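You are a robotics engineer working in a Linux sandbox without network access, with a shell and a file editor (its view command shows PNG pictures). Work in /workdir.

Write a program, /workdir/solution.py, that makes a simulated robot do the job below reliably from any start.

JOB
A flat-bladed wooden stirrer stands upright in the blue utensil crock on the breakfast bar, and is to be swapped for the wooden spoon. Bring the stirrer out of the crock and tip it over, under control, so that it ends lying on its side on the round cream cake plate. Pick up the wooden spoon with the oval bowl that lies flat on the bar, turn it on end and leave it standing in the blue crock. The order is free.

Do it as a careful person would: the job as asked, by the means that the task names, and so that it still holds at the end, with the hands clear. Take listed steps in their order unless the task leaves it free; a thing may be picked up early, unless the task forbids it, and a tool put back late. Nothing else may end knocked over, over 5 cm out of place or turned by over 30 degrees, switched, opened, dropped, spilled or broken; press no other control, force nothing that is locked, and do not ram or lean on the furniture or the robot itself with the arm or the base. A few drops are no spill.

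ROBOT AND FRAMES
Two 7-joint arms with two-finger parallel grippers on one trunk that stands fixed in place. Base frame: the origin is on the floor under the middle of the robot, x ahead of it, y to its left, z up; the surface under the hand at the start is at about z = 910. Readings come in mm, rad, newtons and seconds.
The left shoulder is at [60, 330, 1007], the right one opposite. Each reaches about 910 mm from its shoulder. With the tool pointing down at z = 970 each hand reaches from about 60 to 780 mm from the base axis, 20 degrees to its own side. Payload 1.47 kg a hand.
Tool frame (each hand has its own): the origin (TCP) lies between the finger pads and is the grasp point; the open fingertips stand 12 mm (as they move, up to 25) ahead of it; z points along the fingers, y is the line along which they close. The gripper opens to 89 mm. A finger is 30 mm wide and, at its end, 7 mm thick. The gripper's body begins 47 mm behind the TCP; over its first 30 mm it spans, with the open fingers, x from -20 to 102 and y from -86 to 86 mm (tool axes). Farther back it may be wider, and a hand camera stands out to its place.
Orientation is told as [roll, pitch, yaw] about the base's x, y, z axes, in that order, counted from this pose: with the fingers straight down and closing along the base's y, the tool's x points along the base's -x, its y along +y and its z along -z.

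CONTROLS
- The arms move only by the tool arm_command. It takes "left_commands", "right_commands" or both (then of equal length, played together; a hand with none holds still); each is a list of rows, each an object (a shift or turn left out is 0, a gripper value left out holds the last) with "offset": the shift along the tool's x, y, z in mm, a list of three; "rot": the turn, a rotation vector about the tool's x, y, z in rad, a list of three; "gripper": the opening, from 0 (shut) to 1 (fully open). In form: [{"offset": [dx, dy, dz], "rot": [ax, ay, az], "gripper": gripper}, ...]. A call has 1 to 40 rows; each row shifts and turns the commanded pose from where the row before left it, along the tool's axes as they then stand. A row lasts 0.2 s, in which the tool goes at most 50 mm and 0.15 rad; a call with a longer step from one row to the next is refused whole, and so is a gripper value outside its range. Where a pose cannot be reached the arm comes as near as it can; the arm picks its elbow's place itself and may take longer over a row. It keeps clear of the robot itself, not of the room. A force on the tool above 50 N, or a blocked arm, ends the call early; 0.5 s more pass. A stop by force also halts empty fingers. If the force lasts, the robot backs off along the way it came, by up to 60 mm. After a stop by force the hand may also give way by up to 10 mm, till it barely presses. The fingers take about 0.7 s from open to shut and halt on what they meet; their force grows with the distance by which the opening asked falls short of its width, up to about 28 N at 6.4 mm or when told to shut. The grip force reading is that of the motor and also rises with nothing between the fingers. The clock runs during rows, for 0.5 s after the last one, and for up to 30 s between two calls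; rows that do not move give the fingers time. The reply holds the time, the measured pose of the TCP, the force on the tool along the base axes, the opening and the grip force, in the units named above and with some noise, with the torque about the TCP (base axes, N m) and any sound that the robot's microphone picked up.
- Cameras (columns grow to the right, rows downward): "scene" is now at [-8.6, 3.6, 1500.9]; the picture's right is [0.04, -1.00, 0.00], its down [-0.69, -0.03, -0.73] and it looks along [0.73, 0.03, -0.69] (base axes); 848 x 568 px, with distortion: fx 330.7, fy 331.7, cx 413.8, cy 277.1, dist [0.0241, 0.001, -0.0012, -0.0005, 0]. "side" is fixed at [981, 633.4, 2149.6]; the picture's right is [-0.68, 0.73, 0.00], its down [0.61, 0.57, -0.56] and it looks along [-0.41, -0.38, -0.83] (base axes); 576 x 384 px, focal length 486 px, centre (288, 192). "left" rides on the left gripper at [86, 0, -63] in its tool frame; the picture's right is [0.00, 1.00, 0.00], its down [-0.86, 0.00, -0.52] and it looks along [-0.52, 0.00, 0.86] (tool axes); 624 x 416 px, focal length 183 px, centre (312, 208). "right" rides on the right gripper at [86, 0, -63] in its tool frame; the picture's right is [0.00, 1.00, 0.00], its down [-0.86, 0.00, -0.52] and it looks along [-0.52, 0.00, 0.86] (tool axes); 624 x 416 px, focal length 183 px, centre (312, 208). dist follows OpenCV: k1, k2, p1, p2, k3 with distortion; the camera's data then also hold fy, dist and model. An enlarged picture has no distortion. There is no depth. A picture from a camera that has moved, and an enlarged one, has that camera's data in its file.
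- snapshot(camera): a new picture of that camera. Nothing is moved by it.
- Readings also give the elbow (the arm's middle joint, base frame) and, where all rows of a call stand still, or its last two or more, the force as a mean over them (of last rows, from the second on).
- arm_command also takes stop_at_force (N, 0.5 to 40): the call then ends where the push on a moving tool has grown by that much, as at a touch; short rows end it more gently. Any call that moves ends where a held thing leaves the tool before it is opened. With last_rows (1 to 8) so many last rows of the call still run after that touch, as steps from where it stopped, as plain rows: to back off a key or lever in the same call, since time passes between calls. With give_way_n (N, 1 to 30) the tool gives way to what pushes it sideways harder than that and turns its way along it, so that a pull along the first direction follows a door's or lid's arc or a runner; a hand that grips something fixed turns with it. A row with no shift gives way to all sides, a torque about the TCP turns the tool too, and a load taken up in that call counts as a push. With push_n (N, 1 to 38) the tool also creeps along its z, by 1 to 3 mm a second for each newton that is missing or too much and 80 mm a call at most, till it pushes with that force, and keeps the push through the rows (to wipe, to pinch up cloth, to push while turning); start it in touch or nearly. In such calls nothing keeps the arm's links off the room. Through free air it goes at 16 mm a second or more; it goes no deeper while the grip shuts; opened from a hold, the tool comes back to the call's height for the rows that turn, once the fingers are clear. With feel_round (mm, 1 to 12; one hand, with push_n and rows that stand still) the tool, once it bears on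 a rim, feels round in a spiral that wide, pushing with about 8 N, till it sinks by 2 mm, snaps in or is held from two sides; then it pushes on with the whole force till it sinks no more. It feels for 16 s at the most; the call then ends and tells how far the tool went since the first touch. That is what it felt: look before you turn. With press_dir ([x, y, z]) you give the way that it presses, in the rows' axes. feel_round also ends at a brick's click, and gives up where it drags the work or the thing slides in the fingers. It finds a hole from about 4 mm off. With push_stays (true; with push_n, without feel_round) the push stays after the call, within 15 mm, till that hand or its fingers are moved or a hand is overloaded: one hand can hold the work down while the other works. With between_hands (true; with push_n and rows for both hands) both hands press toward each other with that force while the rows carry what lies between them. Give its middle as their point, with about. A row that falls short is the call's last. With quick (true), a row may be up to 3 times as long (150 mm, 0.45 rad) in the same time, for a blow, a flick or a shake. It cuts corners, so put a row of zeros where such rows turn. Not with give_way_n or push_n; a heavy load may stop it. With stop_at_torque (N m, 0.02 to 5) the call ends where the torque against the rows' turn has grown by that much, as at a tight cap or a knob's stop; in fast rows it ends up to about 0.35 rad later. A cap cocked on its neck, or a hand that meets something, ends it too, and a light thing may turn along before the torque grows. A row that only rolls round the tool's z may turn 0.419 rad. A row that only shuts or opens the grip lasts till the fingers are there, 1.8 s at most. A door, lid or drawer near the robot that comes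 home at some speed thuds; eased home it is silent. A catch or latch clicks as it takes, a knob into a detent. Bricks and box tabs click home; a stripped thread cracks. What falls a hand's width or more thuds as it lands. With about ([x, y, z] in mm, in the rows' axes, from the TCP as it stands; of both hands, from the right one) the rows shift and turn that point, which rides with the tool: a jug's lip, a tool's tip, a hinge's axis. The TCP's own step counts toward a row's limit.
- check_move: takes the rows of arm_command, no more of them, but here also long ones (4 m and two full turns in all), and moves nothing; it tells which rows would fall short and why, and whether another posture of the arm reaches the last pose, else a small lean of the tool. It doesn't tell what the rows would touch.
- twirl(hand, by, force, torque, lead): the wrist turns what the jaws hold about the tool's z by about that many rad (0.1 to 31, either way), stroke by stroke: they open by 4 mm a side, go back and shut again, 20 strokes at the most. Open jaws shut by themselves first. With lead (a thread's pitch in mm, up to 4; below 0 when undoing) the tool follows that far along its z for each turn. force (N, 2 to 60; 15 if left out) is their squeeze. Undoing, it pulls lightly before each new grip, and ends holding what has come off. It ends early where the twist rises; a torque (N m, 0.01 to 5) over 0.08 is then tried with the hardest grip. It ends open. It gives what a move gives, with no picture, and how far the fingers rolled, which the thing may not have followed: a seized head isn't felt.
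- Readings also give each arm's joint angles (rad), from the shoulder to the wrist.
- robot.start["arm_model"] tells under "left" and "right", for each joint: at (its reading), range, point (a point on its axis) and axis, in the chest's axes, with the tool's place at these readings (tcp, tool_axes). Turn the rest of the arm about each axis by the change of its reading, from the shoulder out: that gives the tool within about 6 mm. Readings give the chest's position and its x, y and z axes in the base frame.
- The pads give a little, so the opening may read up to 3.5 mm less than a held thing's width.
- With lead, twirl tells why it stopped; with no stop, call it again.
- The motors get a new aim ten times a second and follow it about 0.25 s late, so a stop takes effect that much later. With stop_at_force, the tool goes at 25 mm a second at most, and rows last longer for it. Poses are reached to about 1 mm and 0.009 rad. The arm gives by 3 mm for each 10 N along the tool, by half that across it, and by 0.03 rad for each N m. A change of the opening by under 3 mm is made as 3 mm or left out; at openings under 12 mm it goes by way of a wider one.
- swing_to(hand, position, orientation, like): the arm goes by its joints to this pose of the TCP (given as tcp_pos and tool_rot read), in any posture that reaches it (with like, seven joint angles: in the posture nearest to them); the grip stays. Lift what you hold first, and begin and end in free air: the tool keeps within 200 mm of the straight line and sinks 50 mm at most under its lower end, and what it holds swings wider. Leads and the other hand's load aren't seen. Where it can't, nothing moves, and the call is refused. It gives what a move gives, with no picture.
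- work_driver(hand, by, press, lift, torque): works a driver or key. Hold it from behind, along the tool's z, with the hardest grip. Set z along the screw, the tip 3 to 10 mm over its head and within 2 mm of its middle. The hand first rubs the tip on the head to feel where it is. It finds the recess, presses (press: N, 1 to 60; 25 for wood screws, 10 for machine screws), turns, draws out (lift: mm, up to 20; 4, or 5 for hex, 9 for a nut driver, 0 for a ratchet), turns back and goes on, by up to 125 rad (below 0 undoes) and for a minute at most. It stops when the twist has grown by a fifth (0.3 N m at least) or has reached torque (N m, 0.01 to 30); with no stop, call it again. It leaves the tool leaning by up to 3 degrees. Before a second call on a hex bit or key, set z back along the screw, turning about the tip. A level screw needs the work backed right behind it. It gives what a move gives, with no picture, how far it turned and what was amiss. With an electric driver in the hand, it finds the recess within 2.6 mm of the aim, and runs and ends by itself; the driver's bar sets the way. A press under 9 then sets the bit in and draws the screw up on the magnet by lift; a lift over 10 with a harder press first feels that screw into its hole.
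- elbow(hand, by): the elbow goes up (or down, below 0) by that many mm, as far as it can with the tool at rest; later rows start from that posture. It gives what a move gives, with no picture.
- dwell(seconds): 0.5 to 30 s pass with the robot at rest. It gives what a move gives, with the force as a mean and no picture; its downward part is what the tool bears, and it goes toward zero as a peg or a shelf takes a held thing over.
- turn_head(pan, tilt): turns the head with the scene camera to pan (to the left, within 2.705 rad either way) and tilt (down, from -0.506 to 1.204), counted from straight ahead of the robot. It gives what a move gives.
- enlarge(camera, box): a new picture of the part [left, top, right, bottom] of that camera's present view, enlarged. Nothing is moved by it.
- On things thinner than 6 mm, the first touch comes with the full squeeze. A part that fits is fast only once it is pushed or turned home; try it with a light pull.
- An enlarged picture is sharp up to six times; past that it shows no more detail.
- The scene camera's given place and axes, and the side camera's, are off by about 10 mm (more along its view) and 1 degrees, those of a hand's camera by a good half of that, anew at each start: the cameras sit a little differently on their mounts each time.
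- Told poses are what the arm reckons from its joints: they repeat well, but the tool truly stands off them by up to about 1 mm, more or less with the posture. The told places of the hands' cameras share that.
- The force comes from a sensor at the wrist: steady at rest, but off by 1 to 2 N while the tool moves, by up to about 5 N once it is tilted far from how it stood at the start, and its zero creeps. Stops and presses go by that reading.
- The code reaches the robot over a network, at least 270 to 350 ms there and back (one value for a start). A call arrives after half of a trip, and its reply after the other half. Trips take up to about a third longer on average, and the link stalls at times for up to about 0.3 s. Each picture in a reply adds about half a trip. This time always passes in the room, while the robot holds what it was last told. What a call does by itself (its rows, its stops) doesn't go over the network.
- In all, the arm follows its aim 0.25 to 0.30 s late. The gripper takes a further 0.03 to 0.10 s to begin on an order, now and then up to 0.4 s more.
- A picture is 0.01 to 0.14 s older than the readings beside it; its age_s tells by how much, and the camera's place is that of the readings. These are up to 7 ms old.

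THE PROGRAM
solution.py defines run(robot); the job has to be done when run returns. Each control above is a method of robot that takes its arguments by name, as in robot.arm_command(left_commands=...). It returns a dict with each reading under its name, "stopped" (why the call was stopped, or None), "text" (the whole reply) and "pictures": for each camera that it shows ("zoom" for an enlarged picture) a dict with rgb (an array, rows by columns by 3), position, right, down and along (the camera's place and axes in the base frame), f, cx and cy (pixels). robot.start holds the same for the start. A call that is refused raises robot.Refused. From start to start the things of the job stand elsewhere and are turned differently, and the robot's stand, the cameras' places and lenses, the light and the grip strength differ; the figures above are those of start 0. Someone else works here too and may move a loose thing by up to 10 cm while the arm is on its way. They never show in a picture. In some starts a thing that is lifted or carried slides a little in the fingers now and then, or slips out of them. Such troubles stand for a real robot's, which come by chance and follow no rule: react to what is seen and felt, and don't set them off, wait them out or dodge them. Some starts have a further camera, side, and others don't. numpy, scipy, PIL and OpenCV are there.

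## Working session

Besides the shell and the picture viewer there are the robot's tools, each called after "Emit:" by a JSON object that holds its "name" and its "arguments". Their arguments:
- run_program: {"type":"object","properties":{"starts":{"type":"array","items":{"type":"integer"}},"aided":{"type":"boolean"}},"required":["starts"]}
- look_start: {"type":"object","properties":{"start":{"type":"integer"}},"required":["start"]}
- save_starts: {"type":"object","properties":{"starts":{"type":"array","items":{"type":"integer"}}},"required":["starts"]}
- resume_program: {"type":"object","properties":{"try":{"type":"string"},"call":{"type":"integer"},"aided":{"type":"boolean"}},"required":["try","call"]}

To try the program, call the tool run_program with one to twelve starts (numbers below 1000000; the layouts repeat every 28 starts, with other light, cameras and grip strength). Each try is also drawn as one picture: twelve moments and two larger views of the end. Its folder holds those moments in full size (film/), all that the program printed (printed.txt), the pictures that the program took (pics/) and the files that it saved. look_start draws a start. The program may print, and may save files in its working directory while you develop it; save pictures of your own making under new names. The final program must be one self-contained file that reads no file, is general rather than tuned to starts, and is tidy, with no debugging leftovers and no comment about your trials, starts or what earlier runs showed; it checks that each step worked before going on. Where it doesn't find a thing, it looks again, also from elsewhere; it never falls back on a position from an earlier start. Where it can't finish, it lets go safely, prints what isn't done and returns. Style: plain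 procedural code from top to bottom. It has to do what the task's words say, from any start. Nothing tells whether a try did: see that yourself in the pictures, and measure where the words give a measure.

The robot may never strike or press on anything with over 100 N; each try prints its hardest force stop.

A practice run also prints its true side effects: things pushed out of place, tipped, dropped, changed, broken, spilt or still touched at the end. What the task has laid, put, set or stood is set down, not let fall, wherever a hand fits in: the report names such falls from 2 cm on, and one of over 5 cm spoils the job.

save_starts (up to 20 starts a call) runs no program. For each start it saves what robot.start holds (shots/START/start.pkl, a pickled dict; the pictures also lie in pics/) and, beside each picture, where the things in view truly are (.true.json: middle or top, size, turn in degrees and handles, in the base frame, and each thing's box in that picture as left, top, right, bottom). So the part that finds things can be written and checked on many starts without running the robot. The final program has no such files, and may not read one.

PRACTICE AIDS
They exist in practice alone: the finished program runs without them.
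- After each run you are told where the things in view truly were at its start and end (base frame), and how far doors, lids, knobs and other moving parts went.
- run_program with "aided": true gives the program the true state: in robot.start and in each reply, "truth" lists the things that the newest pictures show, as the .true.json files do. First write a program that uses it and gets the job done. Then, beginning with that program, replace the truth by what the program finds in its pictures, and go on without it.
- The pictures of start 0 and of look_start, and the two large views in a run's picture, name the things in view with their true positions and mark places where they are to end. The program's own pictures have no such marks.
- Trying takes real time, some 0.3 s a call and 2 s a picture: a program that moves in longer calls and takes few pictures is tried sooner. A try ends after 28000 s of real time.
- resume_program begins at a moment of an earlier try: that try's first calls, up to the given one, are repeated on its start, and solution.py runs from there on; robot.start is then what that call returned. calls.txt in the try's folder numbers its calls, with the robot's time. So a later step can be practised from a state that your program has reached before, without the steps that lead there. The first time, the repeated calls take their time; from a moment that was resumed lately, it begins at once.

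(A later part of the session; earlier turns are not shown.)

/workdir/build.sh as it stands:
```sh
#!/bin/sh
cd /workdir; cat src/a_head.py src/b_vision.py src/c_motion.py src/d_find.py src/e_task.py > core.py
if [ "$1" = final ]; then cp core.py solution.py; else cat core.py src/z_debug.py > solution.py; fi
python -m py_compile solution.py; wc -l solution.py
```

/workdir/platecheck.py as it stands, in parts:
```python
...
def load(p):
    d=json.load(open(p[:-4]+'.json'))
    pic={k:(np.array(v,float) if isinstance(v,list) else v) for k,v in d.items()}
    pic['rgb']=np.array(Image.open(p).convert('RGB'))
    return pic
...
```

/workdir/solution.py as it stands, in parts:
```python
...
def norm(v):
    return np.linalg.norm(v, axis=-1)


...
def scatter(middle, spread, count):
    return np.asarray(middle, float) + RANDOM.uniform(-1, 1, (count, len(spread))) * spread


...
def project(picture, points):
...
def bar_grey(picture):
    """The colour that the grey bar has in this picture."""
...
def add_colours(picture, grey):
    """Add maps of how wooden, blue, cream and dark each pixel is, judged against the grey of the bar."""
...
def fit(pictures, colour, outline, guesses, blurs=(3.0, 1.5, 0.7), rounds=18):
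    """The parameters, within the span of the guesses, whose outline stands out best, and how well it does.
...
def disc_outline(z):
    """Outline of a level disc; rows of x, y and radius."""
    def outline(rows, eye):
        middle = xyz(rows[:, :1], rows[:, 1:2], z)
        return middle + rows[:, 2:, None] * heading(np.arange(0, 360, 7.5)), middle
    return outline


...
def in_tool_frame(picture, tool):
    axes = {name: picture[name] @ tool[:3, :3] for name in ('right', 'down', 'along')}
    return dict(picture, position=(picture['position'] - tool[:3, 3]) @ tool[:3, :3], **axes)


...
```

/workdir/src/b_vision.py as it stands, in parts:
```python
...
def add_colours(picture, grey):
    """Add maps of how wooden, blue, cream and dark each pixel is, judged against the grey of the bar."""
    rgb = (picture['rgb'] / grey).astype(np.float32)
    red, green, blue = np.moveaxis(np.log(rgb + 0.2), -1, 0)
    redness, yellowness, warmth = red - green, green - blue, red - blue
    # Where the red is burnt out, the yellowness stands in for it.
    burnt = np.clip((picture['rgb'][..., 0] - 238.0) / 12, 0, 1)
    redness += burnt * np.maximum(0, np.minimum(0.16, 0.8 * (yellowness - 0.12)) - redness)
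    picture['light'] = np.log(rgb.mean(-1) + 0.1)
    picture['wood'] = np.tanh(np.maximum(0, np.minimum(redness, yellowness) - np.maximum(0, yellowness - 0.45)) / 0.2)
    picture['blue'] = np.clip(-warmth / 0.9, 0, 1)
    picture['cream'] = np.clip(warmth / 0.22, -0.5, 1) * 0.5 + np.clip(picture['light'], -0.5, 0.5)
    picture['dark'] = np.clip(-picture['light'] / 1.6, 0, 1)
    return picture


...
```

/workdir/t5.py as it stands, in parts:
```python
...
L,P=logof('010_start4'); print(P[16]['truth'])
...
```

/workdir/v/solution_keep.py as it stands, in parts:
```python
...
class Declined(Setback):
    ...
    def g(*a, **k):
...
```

View /workdir/plate_dim.png

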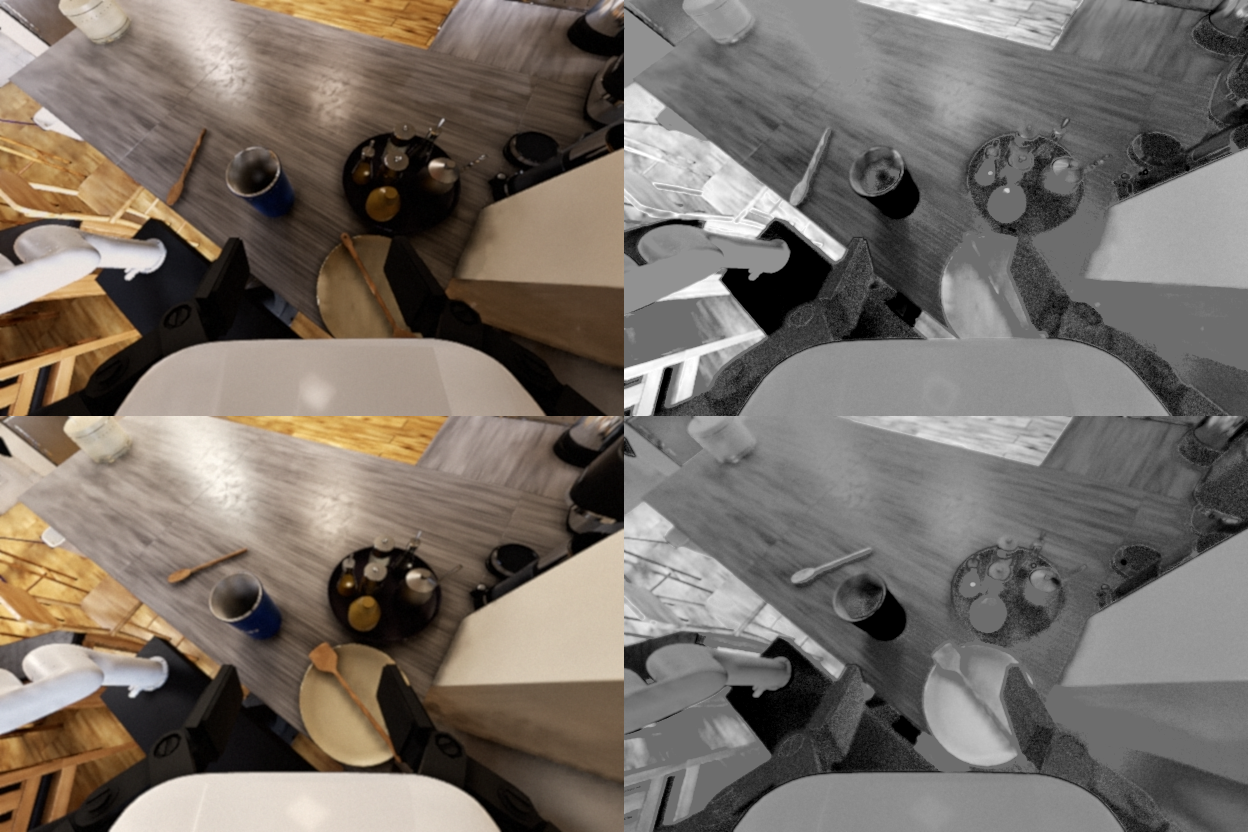

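```bash
cd /workdir && sed -n 878,912p solution.py && cat > platecheck2.py <<'E'
import sys, json, glob, re, numpy as np
import solution as S, platecheck as P
def creams(p,grey):
    p=S.add_colours(p,grey)
    rgb=(p['rgb']/grey).astype(np.float32)
    red,green,blue=np.moveaxis(np.log(rgb+0.2),-1,0)
    w=np.clip((red-blue)/0.22,-0.5,1)*0.5
    p['c0']=p['cream']; p['c1']=w+np.clip(p['light'],-1.0,0.5); p['c2']=w+np.clip(p['light'],-0.8,0.5)
    return p
def one(d):
    fs=sorted(glob.glob(d+'/pics/*.png')); names=[re.sub(r'.*\d+_|\.png','',f) for f in fs]
    sv=[i for i in range(4,len(fs)-3) if names[i:i+3]==['scene','left','right'] and (names[i+3]=='zoom' or names[i+3]=='scene')and abs(P.load(fs[i+2])['position'][2]-P.load(fs[[j for j in range(4,len(fs)-3) if names[j:j+4]==['scene','left','right','zoom']][0]+2])['position'][2])<20]
    usual={}
    def get(f,n):
        p=P.load(f); g=S.bar_grey(p); u=usual.setdefault(n,g)
        return creams(p,u*np.clip(g.mean()/u.mean(),0.6,1.2))
    get([f for f,n in zip(fs,names) if n=='right'][1],'right')
    out=[]
    i0,i1=sv[0],sv[1]
    lay=[j for j in range(i0+3,i1) if names[j]=='right'][-2:]
    for key in ('c0','c2','c1'):
        s=''
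        for i in (i0,i1):
            r,q=S.fit([get(fs[i],'scene')],key,S.disc_outline(928),S.scatter([550,-150,130],[450,450,7],4100))
            r2,q2=S.fit([get(fs[i+2],'right')],key,S.disc_outline(928),S.scatter([*r[:2],130],[50,50,7],900))
            s+=f" S{r[:2].round().astype(int)} {q:.2f} R{r2[:2].round().astype(int)} {q2:.2f}"
        for j in lay:
            r3,q3=S.fit([get(fs[j],'right')],key,S.disc_outline(928),S.scatter([*r2[:2],130],[120,120,7],1460))
            s+=f" L{r3[:2].round().astype(int)} {q3:.2f}"
        out.append(d[-5:]+' '+key+s)
    return '\n'.join(out)
if __name__=='__main__':
    from multiprocessing import Pool
    with Pool(4) as p:
        for l in p.map(one,sorted(glob.glob('runs/03[123]_*'))): print(l)
E
python3 platecheck2.py
```

```text
def lay_down(w, hand, on_plate):
    """Tip the utensil in the hand over and lay it level across the plate, or else on a free part of the bar."""
    spots = ([0], [0]) if on_plate else (w['corner'][0] + [170, 290], np.arange(-150, 500, 100))
    x, y, facing, slope = grid(*spots, np.arange(0, 360, 10), [0, -4, 4])

    def options():
        middle = xyz(*w['plate'], PLATE_TOP) if on_plate else xyz(x, y, BAR_Z)
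        room = np.minimum(norm(middle[..., :2] - w['crock']) - 220, norm(middle[..., :2] - w['plate']) - 290)
        price = abs(slope) / 2 + (0 if on_plate else 10.0 * (room < 0) + abs(y) / 200)
        twist = w['grip'][4] - np.clip(w['grip'][4], -22, 22)
        rise = slope + np.degrees((28 * abs(np.sin(np.radians(twist))) - 3) / 260)
        middle = middle + (HANDLE_RADIUS + 130 * np.radians(abs(rise[:, None]))) * UP
        laid = pose(middle, heading(facing, rise), -UP) @ roll(twist) @ shift(-LENGTH / 2)
        laid = laid @ np.linalg.inv(held_pose(w['grip']))
        return np.array([shift(z=120) @ laid, shift(z=35) @ laid, laid, laid @ shift(z=-85)]), price

    def look_again():
        measure_load(w, hand)
        if on_plate:
            w['plate'] = find_plate([look(w, hand)], w['plate'], 120)

    w['at_crock'] = False
    measure_load(w, hand)
    stages = line_up(w, hand, options, look_again)
    if not glide(w, hand, shift(z=12) @ stages[2], stop_at_force=2.5):
        glide(w, hand, shift(z=-12) @ stages[2], step=1.2, stop_at_force=2.5)
    if tool_pose(w, hand)[2, 3] > stages[2, 2, 3] + 22:
        raise Setback(f'the {w["kind"]} met something on its way down')
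    w['lay_at'][w['kind']] = (stages[2] @ held_pose(w['grip']) @ shift(LENGTH / 2))[:2, 3]
    if on_plate:
        w['set_down'].add('stirrer')
    if 'spoon' not in w['set_down']:
        w['in_crock'] = None
    let_go(w, hand)

20348 c0 S[ 462 -360] 0.56 R[ 477 -348] 0.50 S[ 462 -360] 0.45 R[ 477 -347] 0.39 L[ 473 -333] 0.47 L[ 473 -333] 0.47
20348 c2 S[ 462 -360] 0.84 R[ 477 -349] 0.66 S[ 462 -360] 0.71 R[ 478 -349] 0.56 L[ 473 -333] 0.58 L[ 473 -333] 0.58
20348 c1 S[ 462 -360] 1.02 R[ 478 -349] 0.75 S[ 462 -360] 0.87 R[ 478 -349] 0.66 L[ 473 -333] 0.65 L[ 473 -333] 0.64
20377 c0 S[ 449 -272] 0.72 R[ 427 -270] 0.65 S[ 449 -272] 0.63 R[ 427 -270] 0.54 L[ 429 -266] 0.43 L[ 429 -267] 0.43
20377 c2 S[ 448 -273] 0.92 R[ 426 -270] 0.77 S[ 449 -272] 0.83 R[ 427 -270] 0.66 L[ 429 -267] 0.48 L[ 429 -267] 0.48
20377 c1 S[ 448 -273] 0.98 R[ 427 -270] 0.83 S[ 448 -272] 0.91 R[ 426 -270] 0.72 L[ 429 -266] 0.49 L[ 429 -267] 0.48
20406 c0 S[ 403 -283] 0.72 R[ 387 -273] 0.67 S[ 403 -283] 0.64 R[ 387 -273] 0.59 L[ 386 -275] 0.52 L[ 387 -275] 0.52
20406 c2 S[ 403 -283] 0.94 R[ 387 -273] 0.84 S[ 403 -283] 0.86 R[ 387 -273] 0.75 L[ 386 -275] 0.58 L[ 387 -275] 0.57
20406 c1 S[ 403 -283] 1.01 R[ 387 -273] 0.90 S[ 403 -283] 0.94 R[ 387 -273] 0.82 L[ 386 -275] 0.60 L[ 387 -275] 0.60
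20435 c0 S[ 429 -358] 0.46 R[ 418 -340] 0.32 S[ 429 -357] 0.40 R[ 418 -339] 0.28 L[ 416 -341] 0.34 L[ 415 -341] 0.35
20435 c2 S[ 428 -358] 0.72 R[ 417 -340] 0.47 S[ 428 -358] 0.63 R[ 417 -340] 0.43 L[ 416 -341] 0.42 L[ 415 -341] 0.42
20435 c1 S[ 428 -358] 0.85 R[ 417 -341] 0.53 S[ 428 -358] 0.76 R[ 417 -340] 0.49 L[ 416 -341] 0.45 L[ 415 -341] 0.45
20464 c0 S[ 509 -395] 0.58 R[ 519 -386] 0.55 S[ 508 -395] 0.50 R[ 520 -386] 0.45 L[ 513 -389] 0.18 L[ 513 -389] 0.17
20464 c2 S[ 508 -396] 0.84 R[ 520 -387] 0.71 S[ 508 -395] 0.73 R[ 520 -387] 0.62 L[ 513 -389] 0.22 L[ 512 -390] 0.21
20464 c1 S[ 508 -396] 0.99 R[ 520 -387] 0.77 S[ 508 -396] 0.88 R[ 520 -387] 0.68 L[ 513 -389] 0.23 L[ 511 -390] 0.23
20493 c0 S[ 541 -319] 0.67 R[ 519 -300] 0.63 S[ 540 -319] 0.60 R[ 519 -300] 0.56 L[ 518 -294] 0.43 L[ 518 -294] 0.43
20493 c2 S[ 540 -320] 0.86 R[ 519 -300] 0.75 S[ 540 -319] 0.78 R[ 519 -300] 0.69 L[ 518 -294] 0.50 L[ 518 -294] 0.51
20493 c1 S[ 540 -320] 0.94 R[ 519 -300] 0.80 S[ 540 -319] 0.87 R[ 519 -300] 0.73 L[ 518 -294] 0.54 L[ 518 -294] 0.54
20522 c0 S[ 454 -297] 0.60 R[ 460 -301] 0.61 S[ 455 -297] 0.51 R[ 461 -301] 0.54 L[ 476 -285] 0.27 L[ 476 -285] 0.27
20522 c2 S[ 454 -297] 0.86 R[ 461 -302] 0.78 S[ 454 -297] 0.74 R[ 461 -302] 0.70 L[ 477 -285] 0.32 L[ 477 -285] 0.32
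20522 c1 S[ 454 -298] 0.98 R[ 461 -302] 0.85 S[ 454 -297] 0.86 R[ 461 -302] 0.77 L[ 477 -285] 0.34 L[ 477 -285] 0.34
20551 c0 S[ 499 -285] 0.60 R[ 491 -296] 0.45 S[ 499 -285] 0.52 R[ 491 -296] 0.36 L[ 495 -300] 0.34 L[ 495 -300] 0.35
20551 c2 S[ 499 -285] 0.87 R[ 491 -296] 0.58 S[ 499 -285] 0.76 R[ 491 -297] 0.49 L[ 495 -300] 0.42 L[ 495 -300] 0.43
20551 c1 S[ 499 -285] 0.99 R[ 491 -296] 0.64 S[ 499 -285] 0.89 R[ 491 -297] 0.54 L[ 495 -300] 0.46 L[ 495 -300] 0.47
20580 c0 S[ 429 -299] 0.62 R[ 425 -277] 0.59 S[ 429 -299] 0.53 R[ 425 -275] 0.51 L[ 431 -278] 0.30 L[ 431 -278] 0.29
20580 c2 S[ 428 -299] 0.88 R[ 425 -277] 0.76 S[ 428 -299] 0.77 R[ 425 -275] 0.65 L[ 430 -279] 0.33 L[ 431 -278] 0.31
20580 c1 S[ 428 -300] 0.99 R[ 425 -277] 0.84 S[ 428 -299] 0.87 R[ 425 -276] 0.73 L[ 431 -278] 0.33 L[ 432 -278] 0.32
20609 c0 S[ 409 -337] 0.71 R[ 423 -334] 0.55 S[ 409 -337] 0.64 R[ 422 -333] 0.45 L[ 414 -330] 0.52 L[ 414 -331] 0.53
20609 c2 S[ 409 -337] 0.94 R[ 422 -334] 0.62 S[ 409 -337] 0.86 R[ 422 -333] 0.53 L[ 414 -331] 0.61 L[ 414 -331] 0.61
20609 c1 S[ 409 -337] 1.06 R[ 422 -334] 0.64 S[ 409 -337] 0.98 R[ 422 -333] 0.56 L[ 414 -331] 0.64 L[ 414 -331] 0.64
20638 c0 S[ 484 -353] 0.69 R[ 467 -347] 0.59 S[ 484 -352] 0.61 R[ 468 -347] 0.53 L[ 469 -346] 0.46 L[ 469 -346] 0.46
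20638 c2 S[ 484 -353] 0.90 R[ 468 -347] 0.69 S[ 484 -353] 0.82 R[ 468 -347] 0.64 L[ 469 -346] 0.53 L[ 469 -346] 0.53
20638 c1 S[ 484 -353] 0.99 R[ 468 -347] 0.72 S[ 484 -353] 0.92 R[ 468 -347] 0.68 L[ 469 -346] 0.55 L[ 469 -347] 0.56
20667 c0 S[ 401 -377] 0.52 R[ 418 -389] 0.33 S[ 401 -377] 0.45 R[ 419 -388] 0.27 L[ 417 -386] 0.48 L[ 417 -386] 0.49
20667 c2 S[ 401 -377] 0.79 R[ 418 -389] 0.46 S[ 401 -377] 0.69 R[ 418 -389] 0.38 L[ 416 -386] 0.56 L[ 416 -386] 0.57
20667 c1 S[ 401 -378] 0.95 R[ 418 -389] 0.48 S[ 401 -377] 0.83 R[ 418 -389] 0.40 L[ 416 -386] 0.59 L[ 416 -386] 0.60
20696 c0 S[ 525 -301] 0.48 R[ 505 -284] 0.49 S[ 524 -301] 0.41 R[ 504 -284] 0.44 L[ 509 -289] 0.47 L[ 509 -289] 0.47
20696 c2 S[ 525 -302] 0.71 R[ 504 -285] 0.65 S[ 524 -302] 0.63 R[ 504 -285] 0.59 L[ 509 -289] 0.57 L[ 509 -289] 0.57
20696 c1 S[ 525 -302] 0.83 R[ 504 -285] 0.72 S[ 524 -302] 0.76 R[ 504 -285] 0.67 L[ 509 -289] 0.62 L[ 509 -289] 0.61
20725 c0 S[ 439 -335] 0.44 R[ 440 -319] 0.36 S[ 439 -335] 0.38 R[ 440 -319] 0.31 L[ 432 -323] 0.26 L[ 438 -322] 0.24
20725 c2 S[ 438 -335] 0.70 R[ 439 -320] 0.54 S[ 438 -335] 0.61 R[ 440 -319] 0.47 L[ 432 -323] 0.31 L[ 431 -324] 0.31
20725 c1 S[ 438 -336] 0.85 R[ 439 -320] 0.61 S[ 438 -335] 0.75 R[ 439 -320] 0.54 L[ 431 -323] 0.33 L[ 431 -324] 0.33
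20754 c0 S[ 517 -324] 0.73 R[ 500 -318] 0.64 S[ 518 -324] 0.62 R[ 501 -318] 0.53 L[ 495 -322] 0.53 L[ 495 -322] 0.53
20754 c2 S[ 517 -324] 1.01 R[ 500 -318] 0.79 S[ 518 -324] 0.86 R[ 501 -318] 0.69 L[ 495 -322] 0.62 L[ 495 -322] 0.62
20754 c1 S[ 517 -324] 1.15 R[ 500 -318] 0.85 S[ 518 -324] 0.99 R[ 501 -318] 0.76 L[ 495 -322] 0.66 L[ 495 -322] 0.66
20783 c0 S[ 449 -385] 0.46 R[ 450 -359] 0.43 S[ 449 -385] 0.40 R[ 450 -359] 0.39 L[ 449 -360] 0.45 L[ 449 -360] 0.46
20783 c2 S[ 449 -386] 0.69 R[ 450 -359] 0.61 S[ 449 -385] 0.61 R[ 449 -359] 0.56 L[ 449 -360] 0.53 L[ 449 -360] 0.54
20783 c1 S[ 449 -386] 0.82 R[ 449 -359] 0.69 S[ 449 -386] 0.73 R[ 449 -359] 0.64 L[ 449 -360] 0.57 L[ 449 -360] 0.58
20812 c0 S[ 458 -347] 0.54 R[ 469 -343] 0.46 S[ 458 -346] 0.46 R[ 469 -343] 0.39 L[ 465 -339] 0.49 L[ 465 -339] 0.50
20812 c2 S[ 457 -347] 0.82 R[ 468 -344] 0.64 S[ 458 -347] 0.71 R[ 468 -343] 0.56 L[ 465 -339] 0.56 L[ 465 -339] 0.56
20812 c1 S[ 457 -347] 0.97 R[ 468 -344] 0.70 S[ 458 -347] 0.84 R[ 468 -344] 0.63 L[ 465 -339] 0.59 L[ 465 -339] 0.59
20841 c0 S[ 403 -374] 0.52 R[ 417 -394] 0.40 S[ 403 -374] 0.45 R[ 417 -393] 0.34 L[ 418 -392] 0.44 L[ 418 -392] 0.43
20841 c2 S[ 403 -374] 0.79 R[ 417 -394] 0.56 S[ 402 -374] 0.69 R[ 417 -393] 0.47 L[ 418 -392] 0.53 L[ 418 -392] 0.52
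20841 c1 S[ 402 -375] 0.93 R[ 417 -394] 0.63 S[ 402 -374] 0.82 R[ 416 -393] 0.53 L[ 418 -392] 0.57 L[ 418 -392] 0.56
20870 c0 S[ 511 -341] 0.52 R[ 514 -347] 0.49 S[ 511 -341] 0.44 R[ 514 -347] 0.40 L[ 512 -340] 0.45 L[ 512 -340] 0.45
20870 c2 S[ 511 -342] 0.77 R[ 514 -348] 0.67 S[ 511 -342] 0.66 R[ 514 -348] 0.55 L[ 512 -340] 0.58 L[ 512 -340] 0.57
20870 c1 S[ 511 -342] 0.91 R[ 514 -348] 0.74 S[ 510 -342] 0.78 R[ 514 -348] 0.62 L[ 512 -340] 0.65 L[ 512 -340] 0.65
20899 c0 S[ 487 -222] 0.65 R[ 493 -205] 0.63 S[ 487 -222] 0.55 R[ 493 -206] 0.54 L[ 486 -204] 0.49 L[ 486 -204] 0.49
20899 c2 S[ 486 -223] 0.89 R[ 493 -206] 0.79 S[ 487 -222] 0.77 R[ 493 -206] 0.69 L[ 486 -204] 0.58 L[ 486 -204] 0.58
20899 c1 S[ 487 -222] 0.99 R[ 493 -205] 0.86 S[ 487 -222] 0.88 R[ 493 -206] 0.76 L[ 486 -204] 0.62 L[ 486 -204] 0.62
20928 c0 S[ 448 -250] 0.71 R[ 437 -230] 0.75 S[ 447 -250] 0.59 R[ 436 -231] 0.62 L[ 439 -224] 0.42 L[ 439 -224] 0.42
20928 c2 S[ 447 -250] 0.93 R[ 437 -231] 0.93 S[ 447 -250] 0.80 R[ 437 -231] 0.80 L[ 439 -224] 0.49 L[ 439 -224] 0.48
20928 c1 S[ 448 -250] 1.02 R[ 437 -231] 1.02 S[ 447 -250] 0.89 R[ 437 -231] 0.89 L[ 439 -224] 0.50 L[ 439 -224] 0.50
20957 c0 S[ 453 -298] 0.57 R[ 445 -305] 0.49 S[ 453 -298] 0.48 R[ 445 -305] 0.38 L[ 433 -303] 0.17 L[ 433 -303] 0.17
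20957 c2 S[ 452 -298] 0.85 R[ 445 -305] 0.63 S[ 453 -298] 0.72 R[ 445 -305] 0.52 L[ 433 -303] 0.22 L[ 433 -303] 0.22
20957 c1 S[ 452 -298] 1.00 R[ 445 -305] 0.69 S[ 452 -298] 0.85 R[ 445 -305] 0.58 L[ 433 -303] 0.24 L[ 433 -303] 0.24
20986 c0 S[ 494 -298] 0.53 R[ 494 -313] 0.46 S[ 494 -298] 0.45 R[ 494 -313] 0.34 L[ 492 -308] 0.52 L[ 492 -308] 0.50
20986 c2 S[ 493 -298] 0.79 R[ 494 -313] 0.63 S[ 493 -298] 0.67 R[ 494 -313] 0.51 L[ 492 -308] 0.63 L[ 492 -308] 0.61
20986 c1 S[ 493 -298] 0.92 R[ 494 -313] 0.69 S[ 493 -298] 0.80 R[ 494 -314] 0.57 L[ 492 -308] 0.69 L[ 492 -308] 0.67
21015 c0 S[ 445 -325] 0.72 R[ 413 -353] 0.39 S[ 445 -325] 0.63 R[ 413 -353] 0.37 L[ 428 -361] 0.15 L[ 426 -360] 0.15
21015 c2 S[ 444 -325] 0.91 R[ 413 -353] 0.50 S[ 445 -325] 0.82 R[ 412 -353] 0.50 L[ 428 -361] 0.18 L[ 427 -360] 0.18
21015 c1 S[ 444 -325] 1.00 R[ 412 -353] 0.55 S[ 445 -325] 0.91 R[ 412 -353] 0.54 L[ 427 -360] 0.19 L[ 427 -360] 0.19
21044 c0 S[ 474 -358] 0.70 R[ 469 -348] 0.66 S[ 474 -358] 0.60 R[ 469 -349] 0.57 L[ 469 -345] 0.27 L[ 470 -345] 0.26
21044 c2 S[ 473 -358] 0.93 R[ 469 -349] 0.80 S[ 473 -358] 0.82 R[ 469 -349] 0.70 L[ 470 -345] 0.32 L[ 470 -345] 0.31
21044 c1 S[ 473 -358] 1.04 R[ 469 -349] 0.85 S[ 473 -358] 0.94 R[ 468 -349] 0.75 L[ 470 -345] 0.33 L[ 470 -346] 0.33
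21073 c0 S[ 455 -381] 0.51 R[ 460 -378] 0.47 S[ 455 -381] 0.44 R[ 460 -378] 0.42 L[ 458 -389] 0.37 L[ 458 -389] 0.36
21073 c2 S[ 455 -382] 0.76 R[ 459 -378] 0.64 S[ 455 -382] 0.67 R[ 460 -378] 0.58 L[ 458 -389] 0.43 L[ 458 -389] 0.42
21073 c1 S[ 455 -382] 0.89 R[ 459 -378] 0.71 S[ 455 -382] 0.79 R[ 460 -378] 0.65 L[ 458 -389] 0.45 L[ 458 -389] 0.44
21102 c0 S[ 399 -402] 0.46 R[ 427 -383] 0.19 S[ 399 -402] 0.40 R[ 429 -382] 0.13 L[ 405 -402] 0.22 L[ 405 -402] 0.24
21102 c2 S[ 399 -402] 0.72 R[ 425 -381] 0.30 S[ 399 -402] 0.62 R[ 427 -381] 0.22 L[ 404 -402] 0.27 L[ 404 -402] 0.29
21102 c1 S[ 399 -402] 0.88 R[ 426 -380] 0.34 S[ 399 -402] 0.76 R[ 426 -380] 0.26 L[ 405 -402] 0.29 L[ 404 -402] 0.31
21131 c0 S[ 385 -299] 0.58 R[ 389 -289] 0.60 S[ 386 -298] 0.51 R[ 389 -289] 0.51 L[ 386 -289] 0.48 L[ 386 -289] 0.48
21131 c2 S[ 385 -299] 0.81 R[ 389 -289] 0.77 S[ 386 -299] 0.72 R[ 389 -289] 0.68 L[ 386 -289] 0.54 L[ 386 -289] 0.54
21131 c1 S[ 385 -299] 0.91 R[ 389 -290] 0.87 S[ 385 -299] 0.82 R[ 389 -289] 0.77 L[ 386 -289] 0.56 L[ 386 -289] 0.55
```

```bash
cd /workdir && sed -n 728,790p solution.py && sed -n 950,1010p solution.py && python3 - <<'E'
import numpy as np, cv2, glob, re
from PIL import Image
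import solution as S, platecheck as P
ims=[]
for d,c in (('runs/032_start21015',(427,-360)),('runs/032_start20957',(433,-303)),('runs/031_start20464',(513,-389))):
    fs=sorted(glob.glob(d+'/pics/*.png')); names=[re.sub(r'.*\d+_|\.png','',f) for f in fs]
    sv=[i for i in range(4,len(fs)-3) if names[i:i+4]==['scene','left','right','zoom']]
    f=fs[[j for j in range(sv[0]+3,sv[1]) if names[j]=='right'][-1]]
    p=P.load(f); u=S.bar_grey(P.load(fs[sv[0]+2])); g=S.bar_grey(p); p=S.add_colours(p,u*np.clip(g.mean()/u.mean(),0.6,1.2))
    cr=np.clip((p['cream']+0.75)/1.75*255,0,255).astype(np.uint8)
    rgb=p['rgb'].copy()
    e,_=S.disc_outline(928)(np.array([[*c,130.]]),None)
    for q in S.project(p,e)[0]: cv2.circle(rgb,np.clip(q,-999,9999).astype(int).tolist(),2,(0,255,0),-1)
    ims.append(np.hstack([rgb,np.dstack([cr]*3)]))
Image.fromarray(np.vstack(ims)).save('plate_lay.png')
E
```

```text
# ---------------------------------------------------------------- the steps of the job

def park(w, hand, view):
    """Bring a hand high up to its own side, its camera looking over the bar. Each view is from another place."""
    side = 1 if hand == 'left' else -1
    x, y, facing, dip = [(400, 330, 25, 40), (450, 230, 30, 50), (440, 300, 10, 42)][view % 3]
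    goal = pose(xyz(x, side * y + 40, PARK_Z), heading(-side * facing, 90 - dip), heading(-side * (facing + 15), -dip))
    if abs(goal - tool_pose(w, hand)).max() > 3:
        travel(w, hand, goal[None, None], np.zeros(1))


def line_up(w, hand, options, look_again):
    """Go to the first and second stage of the best option, looking again at each.

    Starts over if the looks show that things are no longer where they were. Returns the option's stages.
    """
    for _ in range(5):
        stages, price = options()
        option = travel(w, hand, stages, price)
        planned = stages[:, option]
        for stage in (0, 1):
            look_again()
            fresh, fresh_price = options()
            if norm((fresh[:, option] - planned)[1:, :3, 3]).max() > 22 or fresh_price[option] > price[option] + 0.8:
                break
            planned = fresh[:, option]
            if stage == 1:
                return planned
            w['exit'] = (hand, planned[0])
            if glide(w, hand, planned[1], stop_at_force=7):
                raise Setback(f'the {hand} hand met something on its way in')
        back_off(w)
    raise Setback('things kept moving')


def back_off(w):
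    """Leave the work the way the hand came; an empty hand opens and draws straight back."""
    if w['exit'] is not None:
        (hand, goal), w['exit'] = w['exit'], None
        if w['holder'] != hand:
            set_opening(w, hand, max(opening_of(w, hand), 40))
            goal = tool_pose(w, hand) @ shift(z=-80)
        glide(w, hand, goal)


def close_on(w, hand, kind, place):
    """Shut the fingers on the handle of the utensil that has this pose, and note how it sits in them."""
    held = np.linalg.inv(tool_pose(w, hand)) @ place
    along, twist = -held[0, 3] / held[0, 0], (azimuth_of(held[1:3, 1]) + 90) % 180 - 90
    grip = np.array([along, 0, held[2, 3] + along * held[2, 0], -np.degrees(np.arcsin(held[2, 0])), twist])
    play(w, hand, [dict(gripper=0), dict(gripper=0)])
    if not 6 < opening_of(w, hand) < 18:
        raise Setback(f'the fingers missed the handle of the {kind}')
    w.update(holder=hand, kind=kind, grip=grip)
    w['set_down'].discard(kind)
    w['lay_at'].pop(kind, None)
    if 'spoon' not in w['set_down']:
        w['in_crock'] = kind
    measure_load(w, hand, (14, 2.5, 12, 0, 40))


def lift(w, hand, goal):
    w['exit'] = (hand, goal)
            return take_lying(w, hand, kind, lying[kind]) if kind in lying else take_standing(w, hand)
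        except NoWay as trouble:
            print('Setback:', trouble)
            back_off(w)
            park(w, hand, 0)
    raise Setback(f'neither hand gets at the {kind}')


def put(w):
    """Bring the utensil in the hand to its place; if there is no way there, lay it down for a new grip."""
    try:
        if w['kind'] == 'stirrer':
            lay_down(w, w['holder'], on_plate=True)
        else:
            stand_in_crock(w, w['holder'])
    except NoWay as trouble:
        print('Setback:', trouble)
        if w['kind'] == 'spoon':
            w['hand_for']['spoon'] = other_than(w['holder'])
        back_off(w)
        lay_down(w, w['holder'], on_plate=False)


def look_round(w, view):
    """Park both hands and see what is left to do. Returns the utensils that lie about."""
    for hand in sorted(w['arm'], key=lambda name: tool_pose(w, name)[2, 3]):
        park(w, hand, view)
        if opening_of(w, hand) < FULL_OPENING - 3:
            set_opening(w, hand, FULL_OPENING)
        if hand not in w['mount']:
            w['mount'][hand] = find_mount(w, hand)
    w['robot'].turn_head(pan=[0.0, 0.25, -0.25][view % 3], tilt=0.8)
    lying = survey(w, ['scene', 'left', 'scene', 'right'][view % 4])
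    w['undone'] = []
    if not ('stirrer' in w['set_down'] and 'stirrer' in lying and norm(lying['stirrer'][:2] - w['plate']) < 55):
        w['undone'].append('stirrer')
    if not (w['in_crock'] == 'spoon' and w['standing'] is not None):
        w['undone'].append('spoon')
    return lying


def next_step(w, view):
    """Look at how things stand and do what is due next. Returns True once nothing is left to do."""
    if w['holder'] is None:
        lying = look_round(w, view)
        in_view = list(lying) + [w['in_crock']] * (w['standing'] is not None)
        if w['undone']:
            kind = w['undone'][0]
            if kind not in in_view and view > 4 and w['standing'] is None:
                kind = w['undone'][-1]
            if kind not in in_view:
                raise NotSeen(f'the {kind} was not found')
        elif w['may_redo'] and ('spoon' not in w['set_down'] or w['standing'][2, 0] < np.cos(np.radians(24))):
            kind, w['may_redo'] = 'spoon', False
        else:
            return True
        take(w, kind, lying)
        w['undone'] = w['undone'] or [kind]
    put(w)
    return False
```

View /workdir/plate_lay.png

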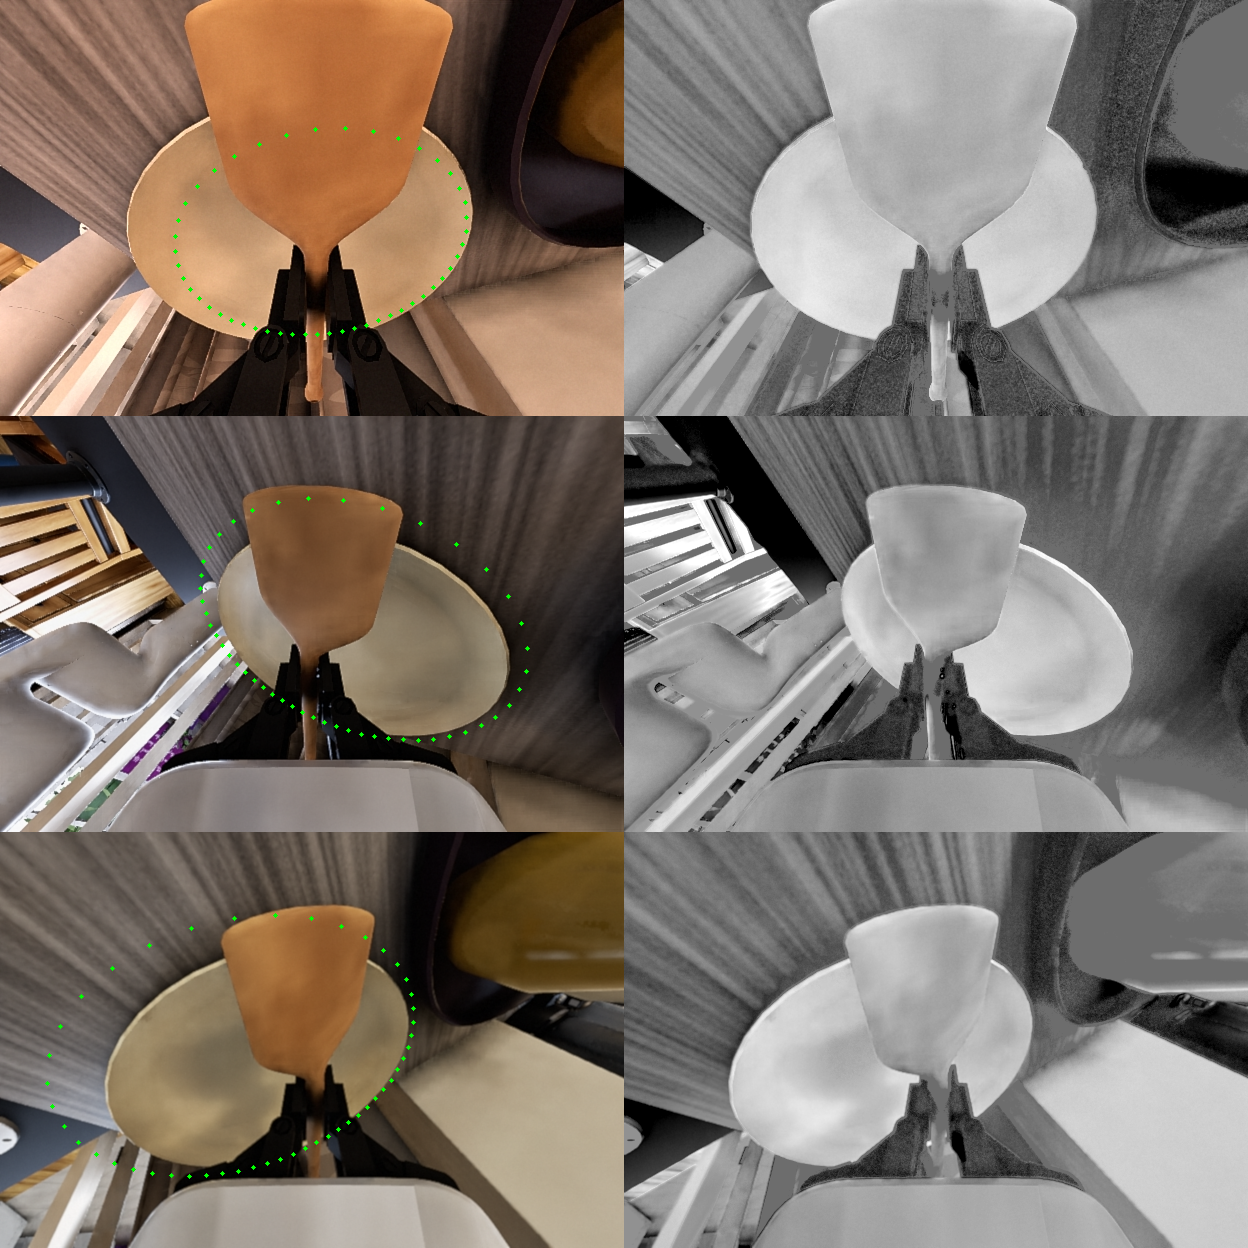

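```bash
cd /workdir && cat > platecheck3.py <<'E'
import sys, json, glob, re, numpy as np
import solution as S, platecheck as P, platecheck2 as Q
A=np.array([[0,1,0],[-0.857,0,-0.515],[-0.515,0,0.857]]); A/=np.linalg.norm(A,axis=1,keepdims=True)
def tool(p):
    R=np.array([p['right'],p['down'],p['along']]).T@A
    T=np.eye(4); T[:3,:3]=R; T[:3,3]=p['position']-R@[86,0,-63]; return T
def one(d):
    fs=sorted(glob.glob(d+'/pics/*.png')); names=[re.sub(r'.*\d+_|\.png','',f) for f in fs]
    sv=[i for i in range(4,len(fs)-3) if names[i:i+4]==['scene','left','right','zoom']]
    rights=[f for f,n in zip(fs,names) if n=='right']
    ps=[]
    for f in rights[:2]:
        p=P.load(f); ps.append(S.in_tool_frame(S.add_colours(p,S.bar_grey(p)),tool(p)))
    m,qm=S.fit(ps,'dark',S.finger_outline,S.scatter([0,0,0],[22,18,22],3000))
    u=S.bar_grey(P.load(rights[1]))
    def get(f):
        p=P.load(f); p['position']=p['position']+tool(p)[:3,:3]@m; g=S.bar_grey(p)
        return Q.creams(p,u*np.clip(g.mean()/u.mean(),0.6,1.2))
    sc=P.load(fs[sv[0]]); sc=Q.creams(sc,S.bar_grey(sc))
    lay=[j for j in range(sv[0]+3,sv[1]) if names[j]=='right' and names[j-1]=='right'][-3:][::2]
    s=d[-5:]+f' mount {m.round()} {qm:.2f}'
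    for key in ('c0','c1'):
        r,q=S.fit([sc],key,S.disc_outline(928),S.scatter([550,-150,130],[450,450,7],4100))
        r2,q2=S.fit([get(fs[sv[0]+2])],key,S.disc_outline(928),S.scatter([*r[:2],130],[50,50,7],900))
        s+=f" | {key} R{r2.round().astype(int)} {q2:.2f}"
        for j in lay:
            r3,q3=S.fit([get(fs[j])],key,S.disc_outline(928),S.scatter([*r2[:2],130],[120,120,7],1460))
            s+=f" L{r3.round().astype(int)} {q3:.2f}"
    return s
if __name__=='__main__':
    from multiprocessing import Pool
    with Pool(4) as p:
        for l in p.map(one,sorted(glob.glob('runs/03[123]_*'))): print(l)
E
python3 platecheck3.py
```

```text
20348 mount [-7. -7.  2.] 0.52 | c0 R[ 470 -343  132] 0.49 L[ 466 -340  130] 0.54 L[ 467 -341  129] 0.47 | c1 R[ 471 -344  132] 0.75 L[ 466 -340  130] 0.77 L[ 467 -341  129] 0.64
20377 mount [ 1.  3. -3.] 0.45 | c0 R[ 427 -274  132] 0.65 L[ 426 -272  131] 0.41 L[ 428 -271  129] 0.43 | c1 R[ 427 -274  132] 0.83 L[ 426 -272  130] 0.45 L[ 428 -271  129] 0.48
20406 mount [11. -2. -2.] 0.42 | c0 R[ 391 -269  132] 0.68 L[ 390 -267  131] 0.54 L[ 391 -267  130] 0.52 | c1 R[ 391 -269  132] 0.91 L[ 390 -267  131] 0.65 L[ 391 -267  130] 0.60
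20435 mount [ 7.  2. -8.] 0.47 | c0 R[ 418 -344  132] 0.32 L[ 416 -342  130] 0.55 L[ 417 -342  130] 0.37 | c1 R[ 418 -345  133] 0.53 L[ 416 -342  131] 0.74 L[ 417 -342  130] 0.47
20464 mount [  9.  -1. -12.] 0.53 | c0 R[ 520 -392  132] 0.55 L[ 515 -393  130] 0.45 L[ 516 -393  129] 0.37 | c1 R[ 520 -392  132] 0.77 L[ 516 -393  130] 0.57 L[ 516 -393  129] 0.47
20493 mount [-2. -2.  2.] 0.47 | c0 R[ 518 -298  132] 0.62 L[ 518 -293  131] 0.47 L[ 516 -292  130] 0.43 | c1 R[ 518 -297  131] 0.80 L[ 517 -293  130] 0.54 L[ 516 -292  130] 0.54
20522 mount [3. 2. 9.] 0.43 | c0 R[ 468 -298  132] 0.62 L[ 465 -295  131] 0.49 L[ 465 -294  131] 0.52 | c1 R[ 468 -298  132] 0.86 L[ 465 -295  131] 0.59 L[ 465 -294  131] 0.68
20551 mount [  7.   2. -11.] 0.49 | c0 R[ 492 -301  131] 0.46 L[ 490 -301  130] 0.44 L[ 489 -301  130] 0.55 | c1 R[ 492 -301  131] 0.64 L[ 490 -301  130] 0.63 L[ 489 -301  130] 0.75
20580 mount [ 3.  2. -8.] 0.42 | c0 R[ 423 -281  132] 0.60 L[ 426 -281  130] 0.60 L[ 427 -281  130] 0.51 | c1 R[ 423 -282  132] 0.84 L[ 426 -281  130] 0.76 L[ 427 -281  130] 0.61
20609 mount [-5.  7. -5.] 0.46 | c0 R[ 420 -344  132] 0.54 L[ 417 -341  130] 0.52 L[ 417 -343  130] 0.53 | c1 R[ 420 -344  132] 0.64 L[ 417 -342  130] 0.71 L[ 417 -343  130] 0.64
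20638 mount [ 9. -3. -7.] 0.44 | c0 R[ 468 -347  132] 0.59 L[ 466 -345  131] 0.51 L[ 467 -344  130] 0.46 | c1 R[ 468 -347  132] 0.72 L[ 466 -345  131] 0.63 L[ 467 -345  131] 0.56
20667 mount [-2.  1. -4.] 0.53 | c0 R[ 415 -392  132] 0.33 L[ 414 -393  131] 0.56 L[ 415 -392  130] 0.49 | c1 R[ 415 -393  132] 0.48 L[ 414 -393  131] 0.72 L[ 415 -393  130] 0.60
20696 mount [ 5.  6. -5.] 0.44 | c0 R[ 510 -290  131] 0.49 L[ 513 -293  130] 0.48 L[ 514 -292  130] 0.47 | c1 R[ 510 -291  131] 0.72 L[ 513 -293  130] 0.61 L[ 514 -292  130] 0.61
20725 mount [ 10.   4. -11.] 0.41 | c0 R[ 442 -325  132] 0.37 L[ 444 -329  130] 0.63 L[ 444 -328  129] 0.42 | c1 R[ 441 -326  131] 0.62 L[ 444 -329  130] 0.90 L[ 444 -328  129] 0.52
20754 mount [ 0.  5. -2.] 0.50 | c0 R[ 502 -323  132] 0.64 L[ 498 -324  130] 0.52 L[ 500 -324  129] 0.53 | c1 R[ 502 -323  132] 0.85 L[ 498 -324  130] 0.74 L[ 500 -324  129] 0.66
20783 mount [-1. 10. -6.] 0.50 | c0 R[ 452 -370  132] 0.43 L[ 454 -372  132] 0.52 L[ 455 -371  132] 0.46 | c1 R[ 451 -371  132] 0.69 L[ 454 -371  132] 0.70 L[ 455 -371  132] 0.58
20812 mount [-6. -0.  2.] 0.52 | c0 R[ 465 -343  132] 0.45 L[ 463 -343  131] 0.50 L[ 464 -343  130] 0.50 | c1 R[ 465 -343  132] 0.70 L[ 463 -343  131] 0.65 L[ 464 -343  130] 0.59
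20841 mount [-1. -3. -1.] 0.52 | c0 R[ 414 -392  132] 0.40 L[ 414 -393  131] 0.49 L[ 414 -393  130] 0.43 | c1 R[ 414 -392  131] 0.63 L[ 414 -393  131] 0.64 L[ 414 -393  131] 0.56
20870 mount [ 2. -1.  4.] 0.45 | c0 R[ 517 -344  133] 0.50 L[ 515 -345  131] 0.41 L[ 515 -345  131] 0.45 | c1 R[ 517 -345  132] 0.75 L[ 515 -345  131] 0.57 L[ 515 -345  131] 0.65
20899 mount [-1.  2. -4.] 0.46 | c0 R[ 492 -209  132] 0.63 L[ 489 -208  130] 0.42 L[ 489 -208  130] 0.49 | c1 R[ 492 -209  132] 0.86 L[ 489 -209  130] 0.55 L[ 489 -209  130] 0.62
20928 mount [-3. -2. -3.] 0.44 | c0 R[ 433 -231  132] 0.75 L[ 437 -230  132] 0.38 L[ 434 -231  128] 0.43 | c1 R[ 433 -231  132] 1.02 L[ 434 -233  130] 0.60 L[ 434 -231  128] 0.51
20957 mount [  4.   2. -12.] 0.50 | c0 R[ 442 -311  132] 0.50 L[ 439 -311  130] 0.39 L[ 440 -311  128] 0.37 | c1 R[ 442 -311  132] 0.69 L[ 439 -311  130] 0.64 L[ 440 -311  129] 0.51
20986 mount [ 3. -2.  2.] 0.50 | c0 R[ 496 -309  132] 0.46 L[ 497 -311  131] 0.37 L[ 497 -312  131] 0.50 | c1 R[ 496 -310  132] 0.69 L[ 497 -312  131] 0.59 L[ 497 -312  131] 0.67
21015 mount [-5. -1. 14.] 0.42 | c0 R[ 418 -344  132] 0.38 L[ 416 -343  130] 0.43 L[ 416 -342  129] 0.42 | c1 R[ 417 -344  131] 0.55 L[ 416 -343  130] 0.50 L[ 416 -343  129] 0.51
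21044 mount [-6. -4. 11.] 0.48 | c0 R[ 469 -340  131] 0.66 L[ 464 -340  129] 0.56 L[ 465 -339  127] 0.55 | c1 R[ 469 -340  131] 0.85 L[ 464 -340  129] 0.67 L[ 465 -339  127] 0.63
21073 mount [ 5.  7. -7.] 0.44 | c0 R[ 463 -388  131] 0.47 L[ 462 -392  130] 0.48 L[ 463 -393  130] 0.43 | c1 R[ 463 -388  131] 0.71 L[ 462 -392  131] 0.60 L[ 463 -393  130] 0.53
21102 mount [  0.  -3. -11.] 0.42 | c0 R[ 419 -387  130] 0.19 L[ 415 -400  130] 0.42 L[ 414 -399  129] 0.42 | c1 R[ 418 -384  128] 0.34 L[ 415 -400  130] 0.56 L[ 414 -399  129] 0.57
21131 mount [-2.  1.  3.] 0.32 | c0 R[ 391 -289  132] 0.59 L[ 388 -288  130] 0.46 L[ 388 -288  129] 0.48 | c1 R[ 391 -290  132] 0.87 L[ 388 -288  130] 0.55 L[ 388 -288  129] 0.55
```

```bash
cd /workdir && sed -i "s/\* 0.5 + np.clip(picture\['light'\], -0.5, 0.5)/* 0.5 + np.clip(picture['light'], -1.0, 0.5)/" src/b_vision.py && ./build.sh final && diff solution.py solution_031.py; cp solution.py solution_034.py; python3 -c "import solution" && grep -n "'cream'" solution.py; for s in 30006 30035 30064 30093 30122 30151 30180 30209 30238 30267 30296 30325; do echo -n "$s:$((s%28)) "; ls -d runs/*start$s shots/$s 2>/dev/null; done
```

```text
1053 solution.py
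179c179
<     picture['cream'] = np.clip(warmth / 0.22, -0.5, 1) * 0.5 + np.clip(picture['light'], -1.0, 0.5)
---
>     picture['cream'] = np.clip(warmth / 0.22, -0.5, 1) * 0.5 + np.clip(picture['light'], -0.5, 0.5)
179:    picture['cream'] = np.clip(warmth / 0.22, -0.5, 1) * 0.5 + np.clip(picture['light'], -1.0, 0.5)
609:    row, quality = fit(pictures, 'cream', disc_outline(PLATE_TOP - 1), rows)
30006:18 30035:19 30064:20 30093:21 30122:22 30151:23 30180:24 30209:25 30238:26 30267:27 30296:0 30325:1 
```

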